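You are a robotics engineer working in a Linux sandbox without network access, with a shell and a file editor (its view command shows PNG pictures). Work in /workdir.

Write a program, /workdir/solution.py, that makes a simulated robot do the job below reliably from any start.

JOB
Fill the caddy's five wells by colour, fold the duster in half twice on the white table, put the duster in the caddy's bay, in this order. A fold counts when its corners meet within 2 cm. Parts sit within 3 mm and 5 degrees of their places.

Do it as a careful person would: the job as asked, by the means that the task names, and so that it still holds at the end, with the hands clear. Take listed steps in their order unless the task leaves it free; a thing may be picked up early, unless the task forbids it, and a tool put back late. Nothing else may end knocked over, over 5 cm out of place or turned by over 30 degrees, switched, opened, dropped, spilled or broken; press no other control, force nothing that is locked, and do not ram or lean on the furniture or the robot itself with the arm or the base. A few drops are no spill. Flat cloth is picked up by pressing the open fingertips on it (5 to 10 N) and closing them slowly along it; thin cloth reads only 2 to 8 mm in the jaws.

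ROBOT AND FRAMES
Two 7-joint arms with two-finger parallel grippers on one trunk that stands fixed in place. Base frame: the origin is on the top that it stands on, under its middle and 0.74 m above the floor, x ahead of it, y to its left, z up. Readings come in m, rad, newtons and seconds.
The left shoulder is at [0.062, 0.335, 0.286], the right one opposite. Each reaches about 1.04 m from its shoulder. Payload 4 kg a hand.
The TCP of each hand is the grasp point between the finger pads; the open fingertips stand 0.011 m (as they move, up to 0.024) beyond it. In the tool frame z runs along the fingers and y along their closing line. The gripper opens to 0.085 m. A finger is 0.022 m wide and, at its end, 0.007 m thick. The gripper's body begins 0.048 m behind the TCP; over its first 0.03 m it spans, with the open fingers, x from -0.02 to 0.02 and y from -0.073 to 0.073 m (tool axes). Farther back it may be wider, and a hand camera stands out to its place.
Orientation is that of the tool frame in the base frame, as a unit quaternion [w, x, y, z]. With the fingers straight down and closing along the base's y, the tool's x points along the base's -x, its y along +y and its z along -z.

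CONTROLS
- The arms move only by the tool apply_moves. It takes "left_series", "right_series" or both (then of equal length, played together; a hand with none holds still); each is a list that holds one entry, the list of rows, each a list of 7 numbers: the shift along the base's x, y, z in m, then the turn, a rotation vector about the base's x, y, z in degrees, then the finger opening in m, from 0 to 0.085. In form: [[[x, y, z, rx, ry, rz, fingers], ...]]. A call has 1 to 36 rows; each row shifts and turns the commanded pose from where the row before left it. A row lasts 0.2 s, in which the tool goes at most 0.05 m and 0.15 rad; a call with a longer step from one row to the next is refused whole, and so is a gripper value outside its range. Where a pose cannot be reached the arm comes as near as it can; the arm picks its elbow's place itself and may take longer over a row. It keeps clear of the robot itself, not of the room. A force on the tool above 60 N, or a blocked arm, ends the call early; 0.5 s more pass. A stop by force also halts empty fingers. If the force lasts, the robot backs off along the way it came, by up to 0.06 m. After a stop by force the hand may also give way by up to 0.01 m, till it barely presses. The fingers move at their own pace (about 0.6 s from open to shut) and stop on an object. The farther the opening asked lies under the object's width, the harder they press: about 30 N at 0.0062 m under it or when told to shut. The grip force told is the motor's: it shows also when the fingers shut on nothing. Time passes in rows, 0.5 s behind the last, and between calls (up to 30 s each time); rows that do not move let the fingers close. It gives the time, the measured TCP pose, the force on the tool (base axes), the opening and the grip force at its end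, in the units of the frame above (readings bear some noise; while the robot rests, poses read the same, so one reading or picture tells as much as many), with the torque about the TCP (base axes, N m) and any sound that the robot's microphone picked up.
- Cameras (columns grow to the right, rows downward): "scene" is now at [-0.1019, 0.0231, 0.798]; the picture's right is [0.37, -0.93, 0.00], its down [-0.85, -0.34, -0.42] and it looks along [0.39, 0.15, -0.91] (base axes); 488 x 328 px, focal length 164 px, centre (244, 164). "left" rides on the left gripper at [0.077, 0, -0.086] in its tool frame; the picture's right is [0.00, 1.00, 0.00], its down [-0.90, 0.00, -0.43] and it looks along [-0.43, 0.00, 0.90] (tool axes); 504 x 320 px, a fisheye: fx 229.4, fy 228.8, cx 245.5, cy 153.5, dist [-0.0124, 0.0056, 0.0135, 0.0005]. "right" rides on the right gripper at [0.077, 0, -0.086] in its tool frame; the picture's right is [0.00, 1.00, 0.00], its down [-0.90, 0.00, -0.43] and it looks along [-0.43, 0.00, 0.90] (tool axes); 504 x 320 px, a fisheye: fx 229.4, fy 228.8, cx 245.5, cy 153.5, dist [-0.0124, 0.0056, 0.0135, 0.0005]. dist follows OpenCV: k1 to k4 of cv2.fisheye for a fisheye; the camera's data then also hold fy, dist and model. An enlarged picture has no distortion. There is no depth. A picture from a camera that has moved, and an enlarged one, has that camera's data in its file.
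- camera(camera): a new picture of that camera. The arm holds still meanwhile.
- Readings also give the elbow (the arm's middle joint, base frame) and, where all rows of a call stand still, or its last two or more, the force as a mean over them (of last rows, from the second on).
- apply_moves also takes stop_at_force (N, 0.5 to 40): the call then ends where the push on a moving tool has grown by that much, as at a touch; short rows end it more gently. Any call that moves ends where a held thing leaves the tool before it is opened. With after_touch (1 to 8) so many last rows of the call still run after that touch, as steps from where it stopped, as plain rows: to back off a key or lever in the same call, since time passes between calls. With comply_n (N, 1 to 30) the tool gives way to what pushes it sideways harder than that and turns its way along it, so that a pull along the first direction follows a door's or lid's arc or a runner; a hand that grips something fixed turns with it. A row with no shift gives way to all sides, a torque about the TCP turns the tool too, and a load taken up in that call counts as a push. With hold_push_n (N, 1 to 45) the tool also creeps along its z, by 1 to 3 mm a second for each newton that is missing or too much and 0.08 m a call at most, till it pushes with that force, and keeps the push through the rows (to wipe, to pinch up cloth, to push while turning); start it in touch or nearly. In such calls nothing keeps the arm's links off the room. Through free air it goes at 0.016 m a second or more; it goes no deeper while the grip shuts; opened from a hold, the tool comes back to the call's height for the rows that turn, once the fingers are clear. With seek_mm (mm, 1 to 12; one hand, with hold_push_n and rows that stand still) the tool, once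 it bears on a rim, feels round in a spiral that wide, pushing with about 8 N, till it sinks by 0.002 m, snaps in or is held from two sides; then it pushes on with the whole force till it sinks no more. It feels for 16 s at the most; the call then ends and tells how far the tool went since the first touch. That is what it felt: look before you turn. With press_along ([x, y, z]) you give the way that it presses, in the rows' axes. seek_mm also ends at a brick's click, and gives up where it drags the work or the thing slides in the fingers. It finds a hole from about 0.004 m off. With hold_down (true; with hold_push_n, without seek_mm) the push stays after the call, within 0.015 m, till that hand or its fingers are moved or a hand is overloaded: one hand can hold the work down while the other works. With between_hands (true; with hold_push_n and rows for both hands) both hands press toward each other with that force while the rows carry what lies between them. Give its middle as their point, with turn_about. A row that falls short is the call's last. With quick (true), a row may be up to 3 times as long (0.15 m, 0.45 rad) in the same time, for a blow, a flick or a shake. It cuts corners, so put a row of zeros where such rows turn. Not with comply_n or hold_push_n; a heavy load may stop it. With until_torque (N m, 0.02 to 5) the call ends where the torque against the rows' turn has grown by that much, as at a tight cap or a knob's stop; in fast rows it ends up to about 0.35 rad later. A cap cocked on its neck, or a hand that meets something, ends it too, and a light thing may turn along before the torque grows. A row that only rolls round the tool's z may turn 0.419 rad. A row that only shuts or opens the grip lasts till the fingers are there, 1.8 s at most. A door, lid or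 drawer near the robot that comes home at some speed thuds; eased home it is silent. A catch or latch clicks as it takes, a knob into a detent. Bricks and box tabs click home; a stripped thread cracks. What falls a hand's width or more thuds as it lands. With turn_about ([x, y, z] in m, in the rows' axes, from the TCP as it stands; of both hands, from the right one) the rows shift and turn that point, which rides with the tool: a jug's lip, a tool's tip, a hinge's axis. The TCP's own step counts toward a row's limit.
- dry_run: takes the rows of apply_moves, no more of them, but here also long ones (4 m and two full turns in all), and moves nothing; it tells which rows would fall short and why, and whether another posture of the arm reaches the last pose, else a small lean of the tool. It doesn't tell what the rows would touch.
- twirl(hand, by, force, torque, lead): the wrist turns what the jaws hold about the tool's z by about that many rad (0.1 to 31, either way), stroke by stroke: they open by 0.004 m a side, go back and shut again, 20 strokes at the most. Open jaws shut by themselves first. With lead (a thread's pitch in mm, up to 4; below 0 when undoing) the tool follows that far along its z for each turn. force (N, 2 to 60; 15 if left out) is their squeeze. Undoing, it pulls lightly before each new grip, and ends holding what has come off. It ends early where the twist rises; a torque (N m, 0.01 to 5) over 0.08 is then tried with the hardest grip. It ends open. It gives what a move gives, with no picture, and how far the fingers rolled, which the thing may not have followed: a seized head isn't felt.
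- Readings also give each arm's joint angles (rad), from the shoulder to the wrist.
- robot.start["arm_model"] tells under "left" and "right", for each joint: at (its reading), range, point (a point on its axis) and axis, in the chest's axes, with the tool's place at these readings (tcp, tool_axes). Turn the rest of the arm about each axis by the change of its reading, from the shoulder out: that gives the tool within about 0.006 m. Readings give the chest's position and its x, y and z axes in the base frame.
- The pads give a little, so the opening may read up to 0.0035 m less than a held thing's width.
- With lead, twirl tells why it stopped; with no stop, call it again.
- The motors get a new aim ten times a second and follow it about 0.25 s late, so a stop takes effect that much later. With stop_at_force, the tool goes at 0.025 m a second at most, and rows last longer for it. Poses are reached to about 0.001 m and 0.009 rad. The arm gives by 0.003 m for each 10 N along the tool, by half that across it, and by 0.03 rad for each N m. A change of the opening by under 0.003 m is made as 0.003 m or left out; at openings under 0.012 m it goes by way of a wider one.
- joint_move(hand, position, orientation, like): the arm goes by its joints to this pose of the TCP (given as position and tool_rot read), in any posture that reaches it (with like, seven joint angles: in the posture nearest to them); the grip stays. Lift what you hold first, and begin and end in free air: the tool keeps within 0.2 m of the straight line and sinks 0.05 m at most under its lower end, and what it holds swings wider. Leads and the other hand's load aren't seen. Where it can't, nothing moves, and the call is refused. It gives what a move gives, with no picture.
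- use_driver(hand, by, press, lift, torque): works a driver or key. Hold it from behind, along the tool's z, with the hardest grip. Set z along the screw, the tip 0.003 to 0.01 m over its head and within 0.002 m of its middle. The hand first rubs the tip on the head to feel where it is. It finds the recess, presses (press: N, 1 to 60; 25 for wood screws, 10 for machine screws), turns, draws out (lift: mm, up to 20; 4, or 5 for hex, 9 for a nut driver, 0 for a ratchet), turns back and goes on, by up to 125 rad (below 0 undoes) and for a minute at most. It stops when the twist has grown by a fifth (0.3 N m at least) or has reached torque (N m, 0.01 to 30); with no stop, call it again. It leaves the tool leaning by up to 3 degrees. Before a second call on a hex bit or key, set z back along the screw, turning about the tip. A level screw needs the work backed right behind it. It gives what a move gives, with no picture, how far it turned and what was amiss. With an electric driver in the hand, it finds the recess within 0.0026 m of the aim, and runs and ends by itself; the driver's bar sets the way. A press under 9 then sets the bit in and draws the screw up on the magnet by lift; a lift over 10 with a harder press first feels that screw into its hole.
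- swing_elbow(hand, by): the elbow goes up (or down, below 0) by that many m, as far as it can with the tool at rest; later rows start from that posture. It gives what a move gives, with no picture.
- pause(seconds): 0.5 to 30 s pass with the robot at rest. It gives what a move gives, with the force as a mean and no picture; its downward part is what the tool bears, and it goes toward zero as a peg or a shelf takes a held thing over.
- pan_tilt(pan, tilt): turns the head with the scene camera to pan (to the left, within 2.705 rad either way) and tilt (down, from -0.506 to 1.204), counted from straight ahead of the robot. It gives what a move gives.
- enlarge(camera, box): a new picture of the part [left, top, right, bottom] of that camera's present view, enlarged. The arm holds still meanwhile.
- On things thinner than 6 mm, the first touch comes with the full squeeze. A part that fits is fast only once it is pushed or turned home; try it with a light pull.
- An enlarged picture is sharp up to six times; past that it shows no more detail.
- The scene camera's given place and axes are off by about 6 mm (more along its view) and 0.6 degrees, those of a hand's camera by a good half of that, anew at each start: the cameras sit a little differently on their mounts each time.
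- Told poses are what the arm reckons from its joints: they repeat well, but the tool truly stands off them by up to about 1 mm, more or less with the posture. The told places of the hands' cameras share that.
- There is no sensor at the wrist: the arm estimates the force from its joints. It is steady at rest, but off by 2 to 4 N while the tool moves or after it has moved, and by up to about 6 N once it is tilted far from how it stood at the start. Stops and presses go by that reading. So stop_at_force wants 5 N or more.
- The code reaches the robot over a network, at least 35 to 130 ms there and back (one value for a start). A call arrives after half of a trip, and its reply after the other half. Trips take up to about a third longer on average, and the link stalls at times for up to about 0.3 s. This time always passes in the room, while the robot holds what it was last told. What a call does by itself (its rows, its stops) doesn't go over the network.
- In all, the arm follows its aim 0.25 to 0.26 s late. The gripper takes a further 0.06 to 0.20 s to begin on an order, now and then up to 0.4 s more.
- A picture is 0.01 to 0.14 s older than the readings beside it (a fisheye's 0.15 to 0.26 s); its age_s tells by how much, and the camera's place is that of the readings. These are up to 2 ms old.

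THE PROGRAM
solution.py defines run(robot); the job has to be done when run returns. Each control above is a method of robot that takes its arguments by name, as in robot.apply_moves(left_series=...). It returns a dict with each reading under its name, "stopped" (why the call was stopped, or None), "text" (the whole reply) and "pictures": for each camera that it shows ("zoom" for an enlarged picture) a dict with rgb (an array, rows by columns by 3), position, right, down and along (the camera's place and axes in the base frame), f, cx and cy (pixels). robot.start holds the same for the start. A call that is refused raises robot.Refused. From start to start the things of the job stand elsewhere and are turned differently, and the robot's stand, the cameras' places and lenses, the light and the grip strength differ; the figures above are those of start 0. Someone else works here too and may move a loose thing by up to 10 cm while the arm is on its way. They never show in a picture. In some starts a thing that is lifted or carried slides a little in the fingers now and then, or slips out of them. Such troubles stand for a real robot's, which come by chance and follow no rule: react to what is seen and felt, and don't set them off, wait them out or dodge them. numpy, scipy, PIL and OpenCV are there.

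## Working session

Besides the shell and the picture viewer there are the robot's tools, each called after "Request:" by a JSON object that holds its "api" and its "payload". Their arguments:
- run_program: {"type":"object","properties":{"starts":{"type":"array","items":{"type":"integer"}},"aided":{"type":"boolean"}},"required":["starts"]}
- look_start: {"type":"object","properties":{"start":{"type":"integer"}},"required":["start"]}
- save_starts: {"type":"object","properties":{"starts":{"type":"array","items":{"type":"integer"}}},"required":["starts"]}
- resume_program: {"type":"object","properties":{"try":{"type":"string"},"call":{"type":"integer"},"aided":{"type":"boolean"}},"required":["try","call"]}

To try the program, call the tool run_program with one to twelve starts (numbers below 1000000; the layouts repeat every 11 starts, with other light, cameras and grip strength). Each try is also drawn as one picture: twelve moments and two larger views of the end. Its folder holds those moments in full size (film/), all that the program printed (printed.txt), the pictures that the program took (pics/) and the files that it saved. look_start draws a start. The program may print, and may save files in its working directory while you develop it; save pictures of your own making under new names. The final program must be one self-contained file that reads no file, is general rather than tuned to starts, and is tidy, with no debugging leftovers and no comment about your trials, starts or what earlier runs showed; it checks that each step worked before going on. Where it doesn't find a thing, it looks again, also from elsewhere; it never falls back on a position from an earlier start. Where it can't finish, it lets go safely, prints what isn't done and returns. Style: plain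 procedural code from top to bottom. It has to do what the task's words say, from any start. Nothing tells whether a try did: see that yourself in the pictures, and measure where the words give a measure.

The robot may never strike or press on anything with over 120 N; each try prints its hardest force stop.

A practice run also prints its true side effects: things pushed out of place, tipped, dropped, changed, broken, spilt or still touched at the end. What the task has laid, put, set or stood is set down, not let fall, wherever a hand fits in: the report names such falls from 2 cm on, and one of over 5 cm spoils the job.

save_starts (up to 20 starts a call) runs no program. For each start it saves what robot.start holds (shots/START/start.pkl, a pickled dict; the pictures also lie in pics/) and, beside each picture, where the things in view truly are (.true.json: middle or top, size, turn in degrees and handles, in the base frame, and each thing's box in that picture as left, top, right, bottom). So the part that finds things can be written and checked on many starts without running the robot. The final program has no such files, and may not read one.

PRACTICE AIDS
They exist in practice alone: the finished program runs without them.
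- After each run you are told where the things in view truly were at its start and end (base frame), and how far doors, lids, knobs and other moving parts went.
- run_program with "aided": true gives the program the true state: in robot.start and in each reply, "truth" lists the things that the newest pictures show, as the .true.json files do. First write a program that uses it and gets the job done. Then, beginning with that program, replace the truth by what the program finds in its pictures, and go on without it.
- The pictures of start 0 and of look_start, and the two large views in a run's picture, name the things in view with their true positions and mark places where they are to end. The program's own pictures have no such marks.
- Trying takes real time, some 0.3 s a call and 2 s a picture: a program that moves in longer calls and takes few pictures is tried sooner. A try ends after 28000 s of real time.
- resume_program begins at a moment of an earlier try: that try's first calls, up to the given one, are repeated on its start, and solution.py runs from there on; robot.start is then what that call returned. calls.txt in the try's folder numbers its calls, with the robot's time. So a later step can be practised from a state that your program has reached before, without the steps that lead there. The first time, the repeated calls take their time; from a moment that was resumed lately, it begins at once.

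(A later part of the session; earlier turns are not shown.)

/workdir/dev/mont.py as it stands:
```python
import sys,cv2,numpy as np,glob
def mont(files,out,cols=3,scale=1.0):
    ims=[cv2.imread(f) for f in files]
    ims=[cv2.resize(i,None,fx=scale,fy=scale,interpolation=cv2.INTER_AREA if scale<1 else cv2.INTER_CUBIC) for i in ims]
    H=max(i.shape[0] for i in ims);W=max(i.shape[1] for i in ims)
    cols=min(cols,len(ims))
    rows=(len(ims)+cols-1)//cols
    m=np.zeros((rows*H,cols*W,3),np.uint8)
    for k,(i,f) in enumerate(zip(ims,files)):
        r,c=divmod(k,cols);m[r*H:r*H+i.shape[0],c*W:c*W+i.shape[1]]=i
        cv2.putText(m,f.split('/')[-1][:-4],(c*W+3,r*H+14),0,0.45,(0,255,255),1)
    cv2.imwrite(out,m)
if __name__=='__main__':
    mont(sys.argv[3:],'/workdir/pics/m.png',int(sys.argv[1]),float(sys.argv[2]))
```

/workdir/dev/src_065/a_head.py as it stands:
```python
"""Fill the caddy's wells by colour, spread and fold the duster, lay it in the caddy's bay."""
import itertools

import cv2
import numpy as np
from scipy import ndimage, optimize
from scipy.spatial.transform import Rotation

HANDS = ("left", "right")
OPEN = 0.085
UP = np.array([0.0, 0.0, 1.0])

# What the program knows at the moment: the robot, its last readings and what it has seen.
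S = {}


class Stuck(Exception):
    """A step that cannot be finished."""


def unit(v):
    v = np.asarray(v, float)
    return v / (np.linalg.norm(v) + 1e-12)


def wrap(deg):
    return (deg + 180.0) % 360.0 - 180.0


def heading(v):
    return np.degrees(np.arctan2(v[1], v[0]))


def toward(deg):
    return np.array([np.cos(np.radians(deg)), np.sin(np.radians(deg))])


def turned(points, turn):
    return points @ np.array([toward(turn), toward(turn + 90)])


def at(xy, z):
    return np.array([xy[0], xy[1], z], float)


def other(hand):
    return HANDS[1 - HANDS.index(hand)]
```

```bash
cd /workdir; cut -c1-200 runs/070_start1/log.txt | tail -n +2; python3 dev/mont.py 4 0.9 runs/070_start1/s*.png
```

```text
[410 675s] {'ks': [0, 1], 'inward': [135, -135], 'rounds': [{'pinch': [[0.019, 0.042], [0.004, 0.032]], 'push': 6, 'open': 0.055}, {'pinch': [[0.004, 0.032], [0.019, 0.042]], 'push': 6, 'open': 0.055}
[417 687s] [('right', 0.0058), ('left', 0.0019)]
[418 687s] shot 1 pinched [[360, -125, 1], [368, 127, 31], [366, 148, 4], [357, -127, 1]] [4, 34, 254, 256, 273, 275] [0.0019, 0.0058]
[419 687s] shot 2 pinched [[360, -125, 1], [368, 127, 31], [366, 148, 4], [357, -127, 1]] [4, 34, 254, 256, 273, 275] [0.0019, 0.0058]
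[423 695s] shot 3 after [[388, -156, 6], [383, 144, 22], [379, 157, 3], [383, -155, 1]] [7, 23, 300, 300, 312, 313] [0.055, 0.0538]
[424 695s] shot 4 after [[388, -156, 6], [383, 144, 22], [379, 157, 3], [383, -155, 1]] [7, 23, 300, 300, 312, 313] [0.055, 0.0538]
[431 704s] [('right', 0.0), ('left', 0.0051)]
[432 704s] shot 5 pinched [[367, -133, 1], [362, 122, 1], [350, 125, 0], [374, -142, 1]] [11, 12, 255, 259, 264, 268] [0.0051, 0.0]
[433 704s] shot 6 pinched [[367, -133, 1], [362, 122, 1], [350, 125, 0], [374, -142, 1]] [11, 12, 255, 259, 264, 268] [0.0051, 0.0]
[437 712s] shot 7 after [[385, -150, 11], [392, 151, 8], [383, 157, 2], [382, -153, 1]] [11, 12, 301, 304, 307, 310] [0.0557, 0.0547]
[438 712s] shot 8 after [[385, -150, 11], [392, 151, 8], [383, 157, 2], [382, -153, 1]] [11, 12, 301, 304, 307, 310] [0.0557, 0.0547]
[438 712s] END wall 84.0858 cpu 0.6674
```

View /workdir/pics/m.png

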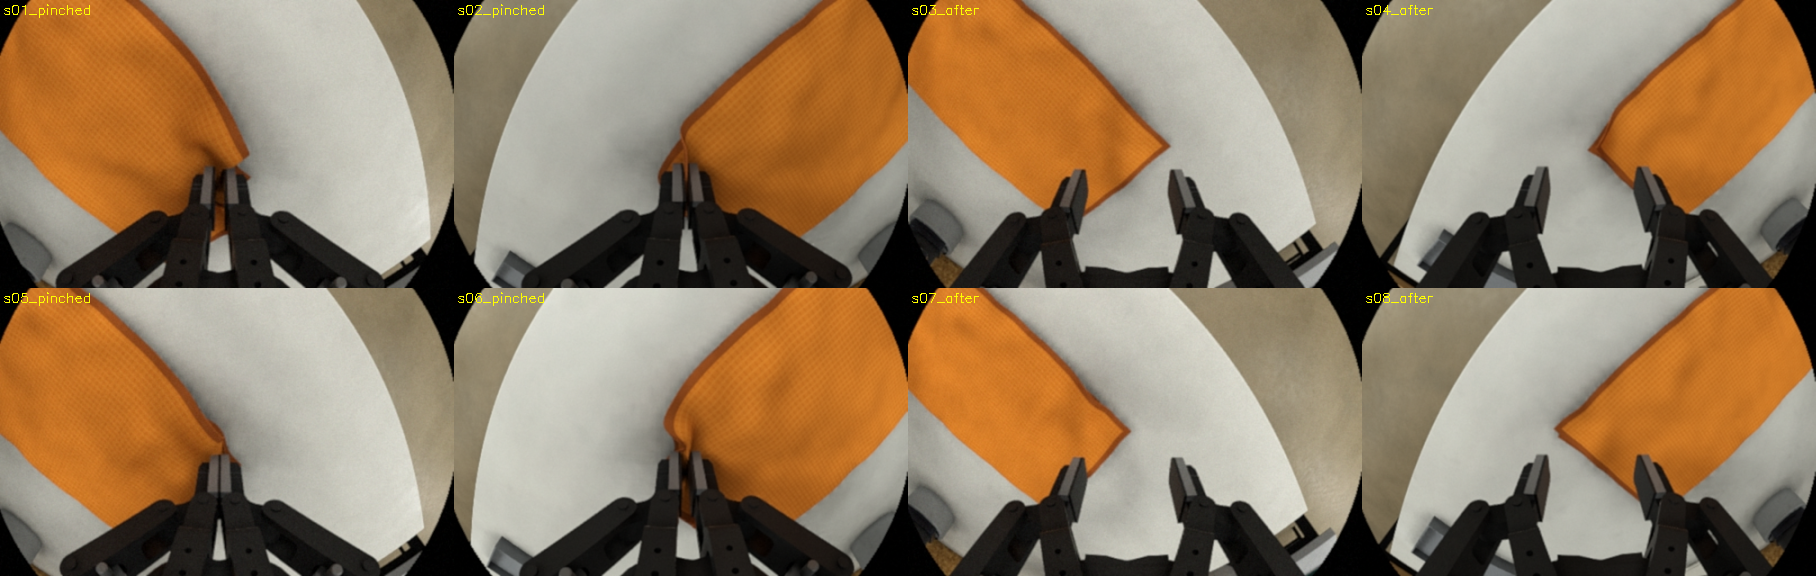

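```bash
cd /workdir; python3 dev/tw.py 6 067_start1:1-2 067_start3:1-2 067_start4:1-2 067_start5:1-2 067_start6:1-2 067_start7:1-2 067_start8:1-2 067_start9:1-2 067_start10:1-2 067_start11:1-2 065_start0:1-2 065_start2:1-2
```

```text
(no output)
```

View /workdir/pics/m.png

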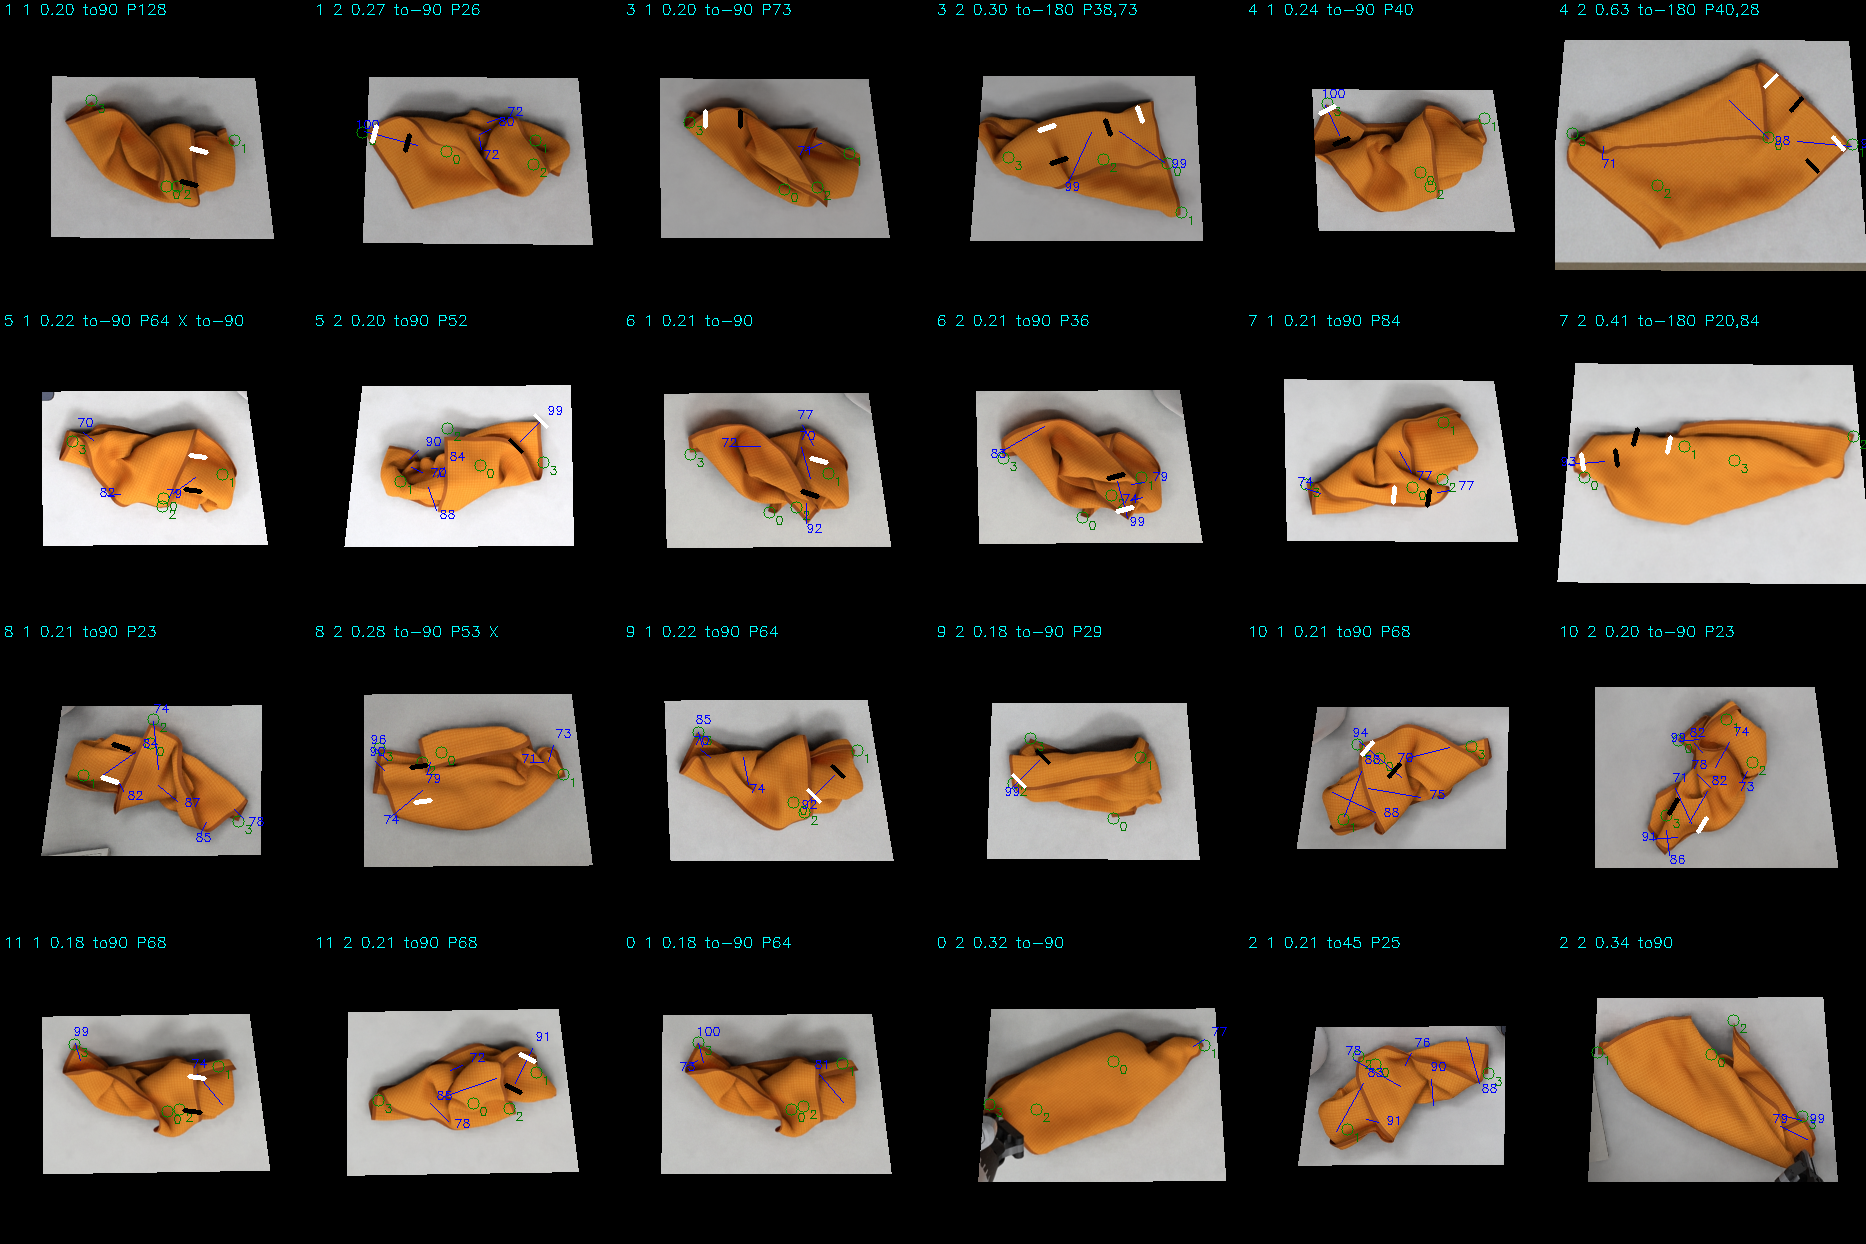

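```bash
cd /workdir; wc -l src/*.py; cat build.sh; cat src/a_head.py src/b_arm.py
```

```text
    50 src/a_head.py
   398 src/b_arm.py
   161 src/c_see.py
   101 src/d_table.py
   299 src/e_find.py
   406 src/f_wells.py
   237 src/g_duster.py
   278 src/h_cloth.py
   349 src/i_fold.py
    46 src/z_run.py
  2325 total
#!/bin/bash
cd /workdir; cat src/*.py $@ dev/hook.py > solution.py; python3 -m py_compile solution.py && wc -l solution.py
"""Fill the caddy's wells by colour, spread and fold the duster, lay it in the caddy's bay."""
import collections
import itertools

import cv2
import numpy as np
from scipy import ndimage, optimize
from scipy.spatial.transform import Rotation

HANDS = ("left", "right")
OPEN = 0.085
UP = np.array([0.0, 0.0, 1.0])

# What the program knows at the moment: the robot, its last readings and what it has seen.
S = {}


class Stuck(Exception):
    """A step that cannot be finished."""


def unit(v):
    v = np.asarray(v, float)
    return v / (np.linalg.norm(v) + 1e-12)


def wrap(deg):
    return (deg + 180.0) % 360.0 - 180.0


def heading(v):
    return np.degrees(np.arctan2(v[1], v[0]))


def toward(deg):
    return np.array([np.cos(np.radians(deg)), np.sin(np.radians(deg))])


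def turned(points, turn):
    return points @ np.array([toward(turn), toward(turn + 90)])


def at(xy, z):
    return np.array([xy[0], xy[1], z], float)


def other(hand):
    return HANDS[1 - HANDS.index(hand)]


# ---------------------------------------------------------------- arms
# A pose is [x, y, z, yaw, lean, side, opening]: the camera's side of the tool faces the heading
# yaw, the wrist leans that way by lean and sideways by side (degrees). Yaw is not wrapped, so that
# it also tells how the wrist is wound.

UPPER_ARM, FOREARM, WRIST_TO_TCP = 0.421, 0.314, 0.3095
CELL = 0.01
MAP_X, MAP_Y = np.arange(-0.3, 0.85, CELL), np.arange(-0.95, 0.96, CELL)
MAP = np.dstack(np.meshgrid(MAP_X, MAP_Y, indexing="ij"))
POST = [([0.01, 0, 0], [0.01, 0, 0.09], 0.05), ([0, 0, 0.1], [-0.08, 0, 0.7], 0.035)]


def make_pose(xy, z, yaw, lean=0.0, side=0.0, opening=OPEN):
    return np.array([xy[0], xy[1], z, yaw, lean, side, opening], float)


def changed(pose, shift=(0, 0, 0), z=None, opening=None):
    new = pose.copy()
    new[:len(shift)] += shift
    if z is not None:
        new[2] = z
    if opening is not None:
        new[6] = opening
    return new


def axes_of(pose):
    return Rotation.from_euler("ZYX", pose[..., 3:6], degrees=True).as_matrix() * [1.0, -1.0, -1.0]


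def tipping(way, angle):
    """The turn that tips an upright tool so that its wrist leads along way."""
    return Rotation.from_rotvec(np.cross(UP, at(way, 0)) * np.radians(angle)).as_matrix()


def oriented(pose, axes):
    """The pose with the tool's axes replaced, its yaw wound as before."""
    yaw, lean, side = Rotation.from_matrix(axes * [1, -1, -1]).as_euler("ZYX", degrees=True)
    return make_pose(pose, pose[2], pose[3] + wrap(yaw - pose[3]), lean, side, pose[6])


def wrist_of(pose):
    return pose[..., :3] - WRIST_TO_TCP * axes_of(pose)[..., 2]


def bearing(hand, pose):
    """Heading of the wrist as seen from the shoulder."""
    return heading(wrist_of(pose) - S["shoulder"][hand])


def wound(hand, pose):
    """The same pose with the yaw at which the wrist is wound least."""
    new = pose.copy()
    new[3] = bearing(hand, pose) + wrap(pose[3] - bearing(hand, pose))
    return new


def measured_axes(hand):
    w, x, y, z = S["now"][hand + "_tool_rot"]
    return Rotation.from_quat([x, y, z, w]).as_matrix()


def measured(hand):
    """The pose that the readings give, with the opening last asked."""
    pose = oriented(S["aim"][hand], measured_axes(hand))
    pose[:3] = S["now"][hand + "_position"]
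    return pose


def resync(hand):
    """Takes the aim from the readings and the winding from the last joint."""
    pose = measured(hand)
    roll = np.degrees(S["now"][hand + "_joint angles"][6]) * (-1 if hand == "left" else 1)
    expected = bearing(hand, pose) + roll
    pose[3] = expected + wrap(pose[3] - expected)
    S["aim"][hand] = pose


def posture(hand, poses):
    """Elbow, wrist and the room left to the joint limits (below 0: out of reach), elbow up."""
    poses = np.atleast_2d(poses)
    shoulder, axes, wrist = S["shoulder"][hand], axes_of(poses), wrist_of(poses)
    span = wrist - shoulder
    length, flat = np.linalg.norm(span, axis=1), np.hypot(span[:, 0], span[:, 1])
    cosine = (UPPER_ARM ** 2 + length ** 2 - FOREARM ** 2) / (2 * UPPER_ARM * length)
    rise = np.arctan2(span[:, 2], flat) + np.arccos(np.clip(cosine, -1, 1))
    out = span * [1, 1, 0] / flat[:, None]
    elbow = shoulder + UPPER_ARM * (out * np.cos(rise)[:, None] + UP * np.sin(rise)[:, None])
    forearm = (wrist - elbow) / FOREARM
    bent = np.arccos(np.clip(np.sum(forearm * axes[:, :, 2], axis=1), -1, 1))
    hinge = np.cross(forearm, axes[:, :, 2])
    outward = np.cross(axes[:, :, 2], hinge)
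    roll = np.degrees(np.arctan2(np.sum(outward * axes[:, :, 1], axis=1), np.sum(outward * axes[:, :, 0], axis=1)))
    nominal = poses[:, 3] - heading(span.T)
    roll = np.radians(nominal + wrap(roll - nominal))
    room = np.min([(length - 0.255) * 5, (0.715 - length) * 5, (flat - 0.12) * 5, 1.97 - bent, bent - 0.2,
                   2.85 - np.abs(roll)], axis=0)
    return elbow, wrist, room


def tool_balls(opening):
    """Balls (x, y, z, radius in the tool frame) that cover the fingers, the gripper and its camera."""
    finger, knuckle = opening / 2 + 0.004, 0.035 + opening * 0.25
    balls = [(0, s * finger, z, 0.011) for s in (-1, 1) for z in (0.012, -0.005)]
    balls += [(0, s * (finger + 0.008), -0.028, 0.015) for s in (-1, 1)]
    balls += [(0, s * knuckle, z, 0.02) for s in (-1, 0, 1) for z in (-0.068, -0.09)]
    balls += [(0.08, s * 0.012, -0.098, 0.024) for s in (-1, 1)] + [(0.05, 0, -0.13, 0.03)]
    balls += [(0, 0, z, 0.045) for z in (-0.12, -0.17, -0.22, -0.27, -0.31)]
    return np.array(balls)


def to_segment(points, a, b):
    a, b = np.asarray(a, float), np.asarray(b, float)
    along = np.sum((points - a) * (b - a), axis=-1) / (np.sum((b - a) ** 2, axis=-1) + 1e-12)
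    return np.linalg.norm(points - a - np.clip(along, 0, 1)[..., None] * (b - a), axis=-1)


def balls_at(poses, load=0.0):
    """The tool's balls at poses; load is how far something in the jaws hangs below the TCP."""
    poses = np.atleast_2d(poses)
    balls = tool_balls(poses[:, 6].max())
    centres = poses[:, None, :3] + np.einsum("nij,kj->nki", axes_of(poses), balls[:, :3])
    radii = balls[:, 3]
    if load:
        centres = np.concatenate([centres, poses[:, None, :3] - UP * (load - 0.02)], axis=1)
        radii = np.append(radii, 0.02)
    return centres, radii


def gap_to_robot(hand, poses, load=0.0):
    """For each pose, the arm's gap to the post, the arms' feet and its own upper arm."""
    centres, radii = balls_at(poses, load)
    elbow, wrist, _ = posture(hand, poses)
    shoulder = S["shoulder"][hand]
    parts = POST + [(s * [1, 1, 0], s, 0.052) for s in S["shoulder"].values()]
    gaps = [(to_segment(centres, a, b) - r - radii).min(1) for a, b, r in parts]
    gaps.append((to_segment(centres, shoulder, elbow[:, None]) - 0.05 - radii).min(1))
    links = np.concatenate([np.linspace(elbow, wrist, 6), np.linspace(elbow, shoulder, 6)])
    gaps += [to_segment(links, a, b).min(0) - r - 0.05 for a, b, r in POST]
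    return np.min(gaps, axis=0)


def gap_between(poses):
    """The gap between the two arms, for each of the poses of both."""
    arms = []
    for hand in HANDS:
        centres, radii = balls_at(poses[hand])
        elbow, wrist, _ = posture(hand, poses[hand])
        links = np.concatenate([np.linspace(elbow, wrist, 6), np.linspace(elbow, S["shoulder"][hand], 7)])
        arms.append((np.concatenate([centres, links.transpose(1, 0, 2)], axis=1), np.append(radii, [0.05] * 13)))
    (a, a_radii), (b, b_radii) = arms
    return (np.linalg.norm(a[:, :, None] - b[:, None], axis=3) - a_radii[:, None] - b_radii).min((1, 2))


def beside_things(poses, things, load):
    """The tool's balls, the things (x, y, radius, height) near them and the level gaps between them."""
    centres, radii = balls_at(poses, load)
    flat = centres[..., :2].reshape(-1, 2)
    things = np.vstack([things, [9, 9, 0, 0]])
    near = np.all((things[:, :2] > flat.min(0) - 0.12) & (things[:, :2] < flat.max(0) + 0.12), axis=1)
    things = things[near | (things[:, 0] == 9)]
    beside = np.hypot(centres[:, :, None, 0] - things[:, 0], centres[:, :, None, 1] - things[:, 1]) - things[:, 2]
    return centres, radii, things, np.maximum(beside, 0)


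def gap_to_things(poses, things, load=0.0):
    """Least gap between the tool at poses and things."""
    centres, radii, things, beside = beside_things(poses, things, load)
    return (np.hypot(beside, np.maximum(centres[:, :, None, 2] - things[:, 3], 0)) - radii[:, None]).min()


def gap_to_table(poses):
    """Least height over the table of the gripper's body, its camera and the wrist."""
    centres, radii = balls_at(poses)
    return (centres[:, 6:, 2] - radii[6:]).min()


def lowest_clear(poses, things, load, margins):
    """For each pose, the lowest z at which the tool passes over the things with the margin."""
    centres, radii, things, beside = beside_things(poses, things, load)
    over = (radii[None, :, None] + margins[:, None, None]) ** 2 - beside ** 2
    needed = np.where(over > 0, things[:, 3] + np.sqrt(np.maximum(over, 0)), -1).max(2)
    return (needed - centres[..., 2]).max(1) + poses[:, 2]


def fits(hand, poses, things, room=0.02, gap=0.01):
    """Whether the arm reaches all the poses without touching anything."""
    return (posture(hand, poses)[2].min() > room and gap_to_robot(hand, poses).min() > gap
            and gap_to_things(poses, things) > gap)


def line(start, end, step=0.04, turn=7.5):
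    """Poses a row apart from start (left out) to end; the opening is set at once."""
    angle = np.degrees(Rotation.from_matrix(axes_of(start).T @ axes_of(end)).magnitude())
    angle = max(angle, np.abs(end - start)[3:6].max())
    count = max(1, int(np.ceil(max(np.linalg.norm((end - start)[:3]) / step, angle / turn) - 1e-6)))
    poses = np.linspace(start, end, count + 1)[1:]
    poses[:, 6] = end[6]
    return poses


def through(start, stops, step=0.04):
    stops = [start] + list(stops)
    return np.concatenate([line(a, b, step) for a, b in zip(stops, stops[1:])])


def together(start, stops, step=0.02):
    """Poses a row apart for the hands in stops, which reach each stop at the same time."""
    paths = {hand: [] for hand in stops[0]}
    for stop in stops:
        count = max(len(line(start[hand], stop[hand], step)) for hand in paths)
        for hand in paths:
            paths[hand].append(np.linspace(changed(start[hand], opening=stop[hand][6]), stop[hand], count + 1)[1:])
        start = stop
    return {hand: np.concatenate(parts) for hand, parts in paths.items()}


def paced(poses, step, turn=0.135):
    """The way through poses (the first one left out), cut into rows of equal effort."""
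    axes = axes_of(poses)
    turns = Rotation.from_matrix(axes[1:] @ axes[:-1].transpose(0, 2, 1)).magnitude()
    effort = np.maximum(np.linalg.norm(np.diff(poses[:, :3], axis=0), axis=1) / step, turns / turn)
    effort = np.concatenate([[0], np.cumsum(effort + 1e-9)])
    marks = np.linspace(0, effort[-1], int(np.ceil(effort[-1])) + 1)[1:]
    rows = np.array([np.interp(marks, effort, column) for column in poses.T]).T
    rows[:, 6] = poses[-1, 6]
    return rows


def rows_of(start, poses):
    chain = np.vstack([start, poses])
    axes = axes_of(chain)
    turns = Rotation.from_matrix(axes[1:] @ axes[:-1].transpose(0, 2, 1)).as_rotvec(degrees=True)
    return np.hstack([np.diff(chain[:, :3], axis=0), turns, np.clip(chain[1:, 6:], 0, OPEN)]).tolist()


def series_of(paths, rows):
    return {hand + "_series": [rows_of(S["aim"][hand], poses[rows])] for hand, poses in paths.items()}


def padded(paths):
    """The paths made equally long by waiting at their ends, and that length."""
    count = max(len(poses) for poses in paths.values())
    return {hand: np.vstack([poses] + [poses[-1]] * (count - len(poses))) for hand, poses in paths.items()}, count


def in_reach(paths):
    """Asks the robot whether the hands can follow the paths from where they stand."""
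    paths, count = padded(paths)
    try:
        reply = S["robot"].dry_run(**series_of(paths, np.round(np.linspace(0, count - 1, min(count, 36))).astype(int)))
    except S["robot"].Refused:
        return False
    return "fall short" not in reply["text"]


def play(paths, **options):
    """Plays the poses of one or both hands; tells whether they got to the end."""
    paths, count = padded(paths)
    for part in np.array_split(np.arange(count), -(-count // 36)):
        S["now"] = S["robot"].apply_moves(**series_of(paths, part), **options)
        arrived = not S["now"]["stopped"]
        for hand, poses in paths.items():
            S["aim"][hand] = poses[part[-1]].copy()
            off = np.abs(measured(hand) - S["aim"][hand])
            missed = off[:3].max() > 0.008 or off[3:6].max() > 3
            if S["now"]["stopped"] or missed or "hold_push_n" in options:
                S["aim"][hand] = measured(hand)
            arrived = arrived and not missed
        if not arrived:
            return False
    return True


def move(hand, *stops, step=0.04, **options):
    return play({hand: through(S["aim"][hand], stops, step)}, **options)


def move_together(*stops, step=0.02, **options):
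    return play(together(S["aim"], stops, step), **options)


def grip(hand, opening):
    return move(hand, changed(S["aim"][hand], opening=opening))


def width(hand):
    return S["now"][hand + "_width"]


def rest(seconds=0.5):
    S["now"] = S["robot"].pause(seconds=seconds)


def route(hand, start, goal, shape, things, load, least):
    """A clear way round the shoulder, as low as may be, or None; shape bends it and twists the tool."""
    shoulder = S["shoulder"][hand][:2]
    a, b = start[:2] - shoulder, goal[:2] - shoulder
    t = np.linspace(0, 1, 31)
    bump = np.sin(np.pi * t)
    radius = np.linalg.norm(a) * (1 - t) + np.linalg.norm(b) * t + bump * (shape[0] * (1 - t) + shape[1] * t)
    poses = np.linspace(start, goal, len(t))
    poses[:, :2] = shoulder + radius[:, None] * toward(heading(a) * (1 - t) + heading(b) * t).T
    poses[:, 3] += bump * shape[2]
    poses[:, 6] = max(start[6], goal[6], width(hand))
    ease = np.minimum(1, 5 * bump)
    z = np.maximum(lowest_clear(poses, things, load, 0.003 + 0.019 * ease), least)
    z[[0, -1]] = np.maximum(z[[0, -1]], [start[2], goal[2]])
    run = np.concatenate([[0], np.cumsum(np.linalg.norm(np.diff(poses[:, :2], axis=0), axis=1))])
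    for _ in range(12):
        poses[:, 2] = (ndimage.maximum_filter1d(z, 3) - np.abs(run[:, None] - run) * (1.0 if load else 0.4)).max(1)
        if poses[:, 2].max() > 0.5:
            return None
        tight = (posture(hand, poses)[2] < 0.03 * ease - 0.03) | (gap_to_robot(hand, poses, load) < 0.022 * ease - 0.01)
        if not tight[1:-1].any():
            apart = gap_between({hand: poses, other(hand): S["aim"][other(hand)]}) > 0.025 * ease - 0.01
            return np.vstack([start, poses, goal]) if apart[1:-1].all() else None
        z = np.where(tight, poses[:, 2] + 0.025, z)
    return None


def travel(hand, goal, load=0.0, least=0.1, step=0.042, things=None):
    """Takes the hand to goal by a clear way; a load is kept low over open table. Tells if it got there."""
    start = S["aim"][hand]
    things = obstacles() if things is None else things
    far = np.linalg.norm(goal[:2] - start[:2]) > 0.1
    bends = (0.0, -0.14, -0.07, 0.07, 0.14) if load and far else (0.0,)
    ways = []
    for shapes in (itertools.product(bends, bends, (0, -50, 50) if load and far else (0,)),
                   ((b, b, twist) for b in (0.0, -0.08, 0.08, 0.16) for twist in (0, -45, 45))):
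        for shape in shapes:
            poses = route(hand, start, goal, shape, things, load, least)
            if poses is not None:
                poses = paced(poses, step, 0.1 if load else 0.135)
                ways.append((len(poses) + (drop_risk(poses, load) if load else 0), poses))
        if ways and (load or min(way[1][:, 2].max() for way in ways) < max(start[2], goal[2]) + 0.08):
            break
    for _, poses in sorted(ways, key=lambda way: way[0])[:5]:
        if in_reach({hand: poses}):
            return play({hand: poses})
    return False


def travel_together(goals, least, things):
    """Takes the hands to their goals, at the same time where their ways allow it. Tells if they got there."""
    ways = {hand: route(hand, S["aim"][hand], goal, (0, 0, 0), things, 0.0, least) for hand, goal in goals.items()}
    if len(ways) == 2 and all(poses is not None for poses in ways.values()):
        paths = padded({hand: paced(poses, 0.042) for hand, poses in ways.items()})[0]
        if gap_between(paths).min() > 0.008 and in_reach(paths):
            return play(paths)
    left_over = [hand for hand, goal in goals.items() if not travel(hand, goal, least=least, things=things)]
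    return all(travel(hand, goals[hand], least=least, things=things) for hand in left_over)


def parked(hand):
    s = 1 if hand == "left" else -1
    return make_pose(S["shoulder"][hand][:2] + 0.3 * toward(60 * s), 0.38, 75 * s, -10, opening=S["aim"][hand][6])


def unwind(hand):
    """Parks the arm by its joints, elbow up and wrist unwound; tells whether that could be done."""
    goal, s = parked(hand), -1 if hand == "left" else 1
    x, y, z, w = Rotation.from_matrix(axes_of(goal)).as_quat()
    first = s * np.radians(bearing(hand, goal))
    try:
        S["now"] = S["robot"].joint_move(hand=hand, position=goal[:3].tolist(), orientation=[w, x, y, z],
                                         like=[first, 0.2, 0, 1.5, 0, 1.4, s * np.radians(goal[3]) - first])
    except S["robot"].Refused:
        return False
    resync(hand)
    return True


def raise_elbow(hand):
    """Swings the elbow up again where it has wandered off to the side."""
    if np.linalg.norm(posture(hand, S["aim"][hand])[0][0] - S["now"][hand + "_elbow"]) > 0.06:
        trace("elbow", hand, posture(hand, S["aim"][hand])[0][0], S["now"][hand + "_elbow"])
        try:
            S["now"] = S["robot"].swing_elbow(hand=hand, by=0.3)
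        except S["robot"].Refused:
            pass


def park(*hands):
    """Takes the hands up and aside, out of the head camera's view of the table's middle."""
    def away():
        return [hand for hand in hands if np.abs(S["aim"][hand] - parked(hand))[:3].max() > 0.01]

    for hand in away():
        raise_elbow(hand)
    travel_together({hand: parked(hand) for hand in away()}, 0.14, obstacles())
    for hand in away():
        now = S["aim"][hand]
        trace("hard to park", hand, now)
        move(hand, changed(now, z=max(now[2], 0.4)), changed(now, (min(0, 0.38 - now[0]), 0), z=0.41))
        if not travel(hand, parked(hand)) and not unwind(hand):
            raise Stuck(f"the {hand} arm can't get out of the way")
```

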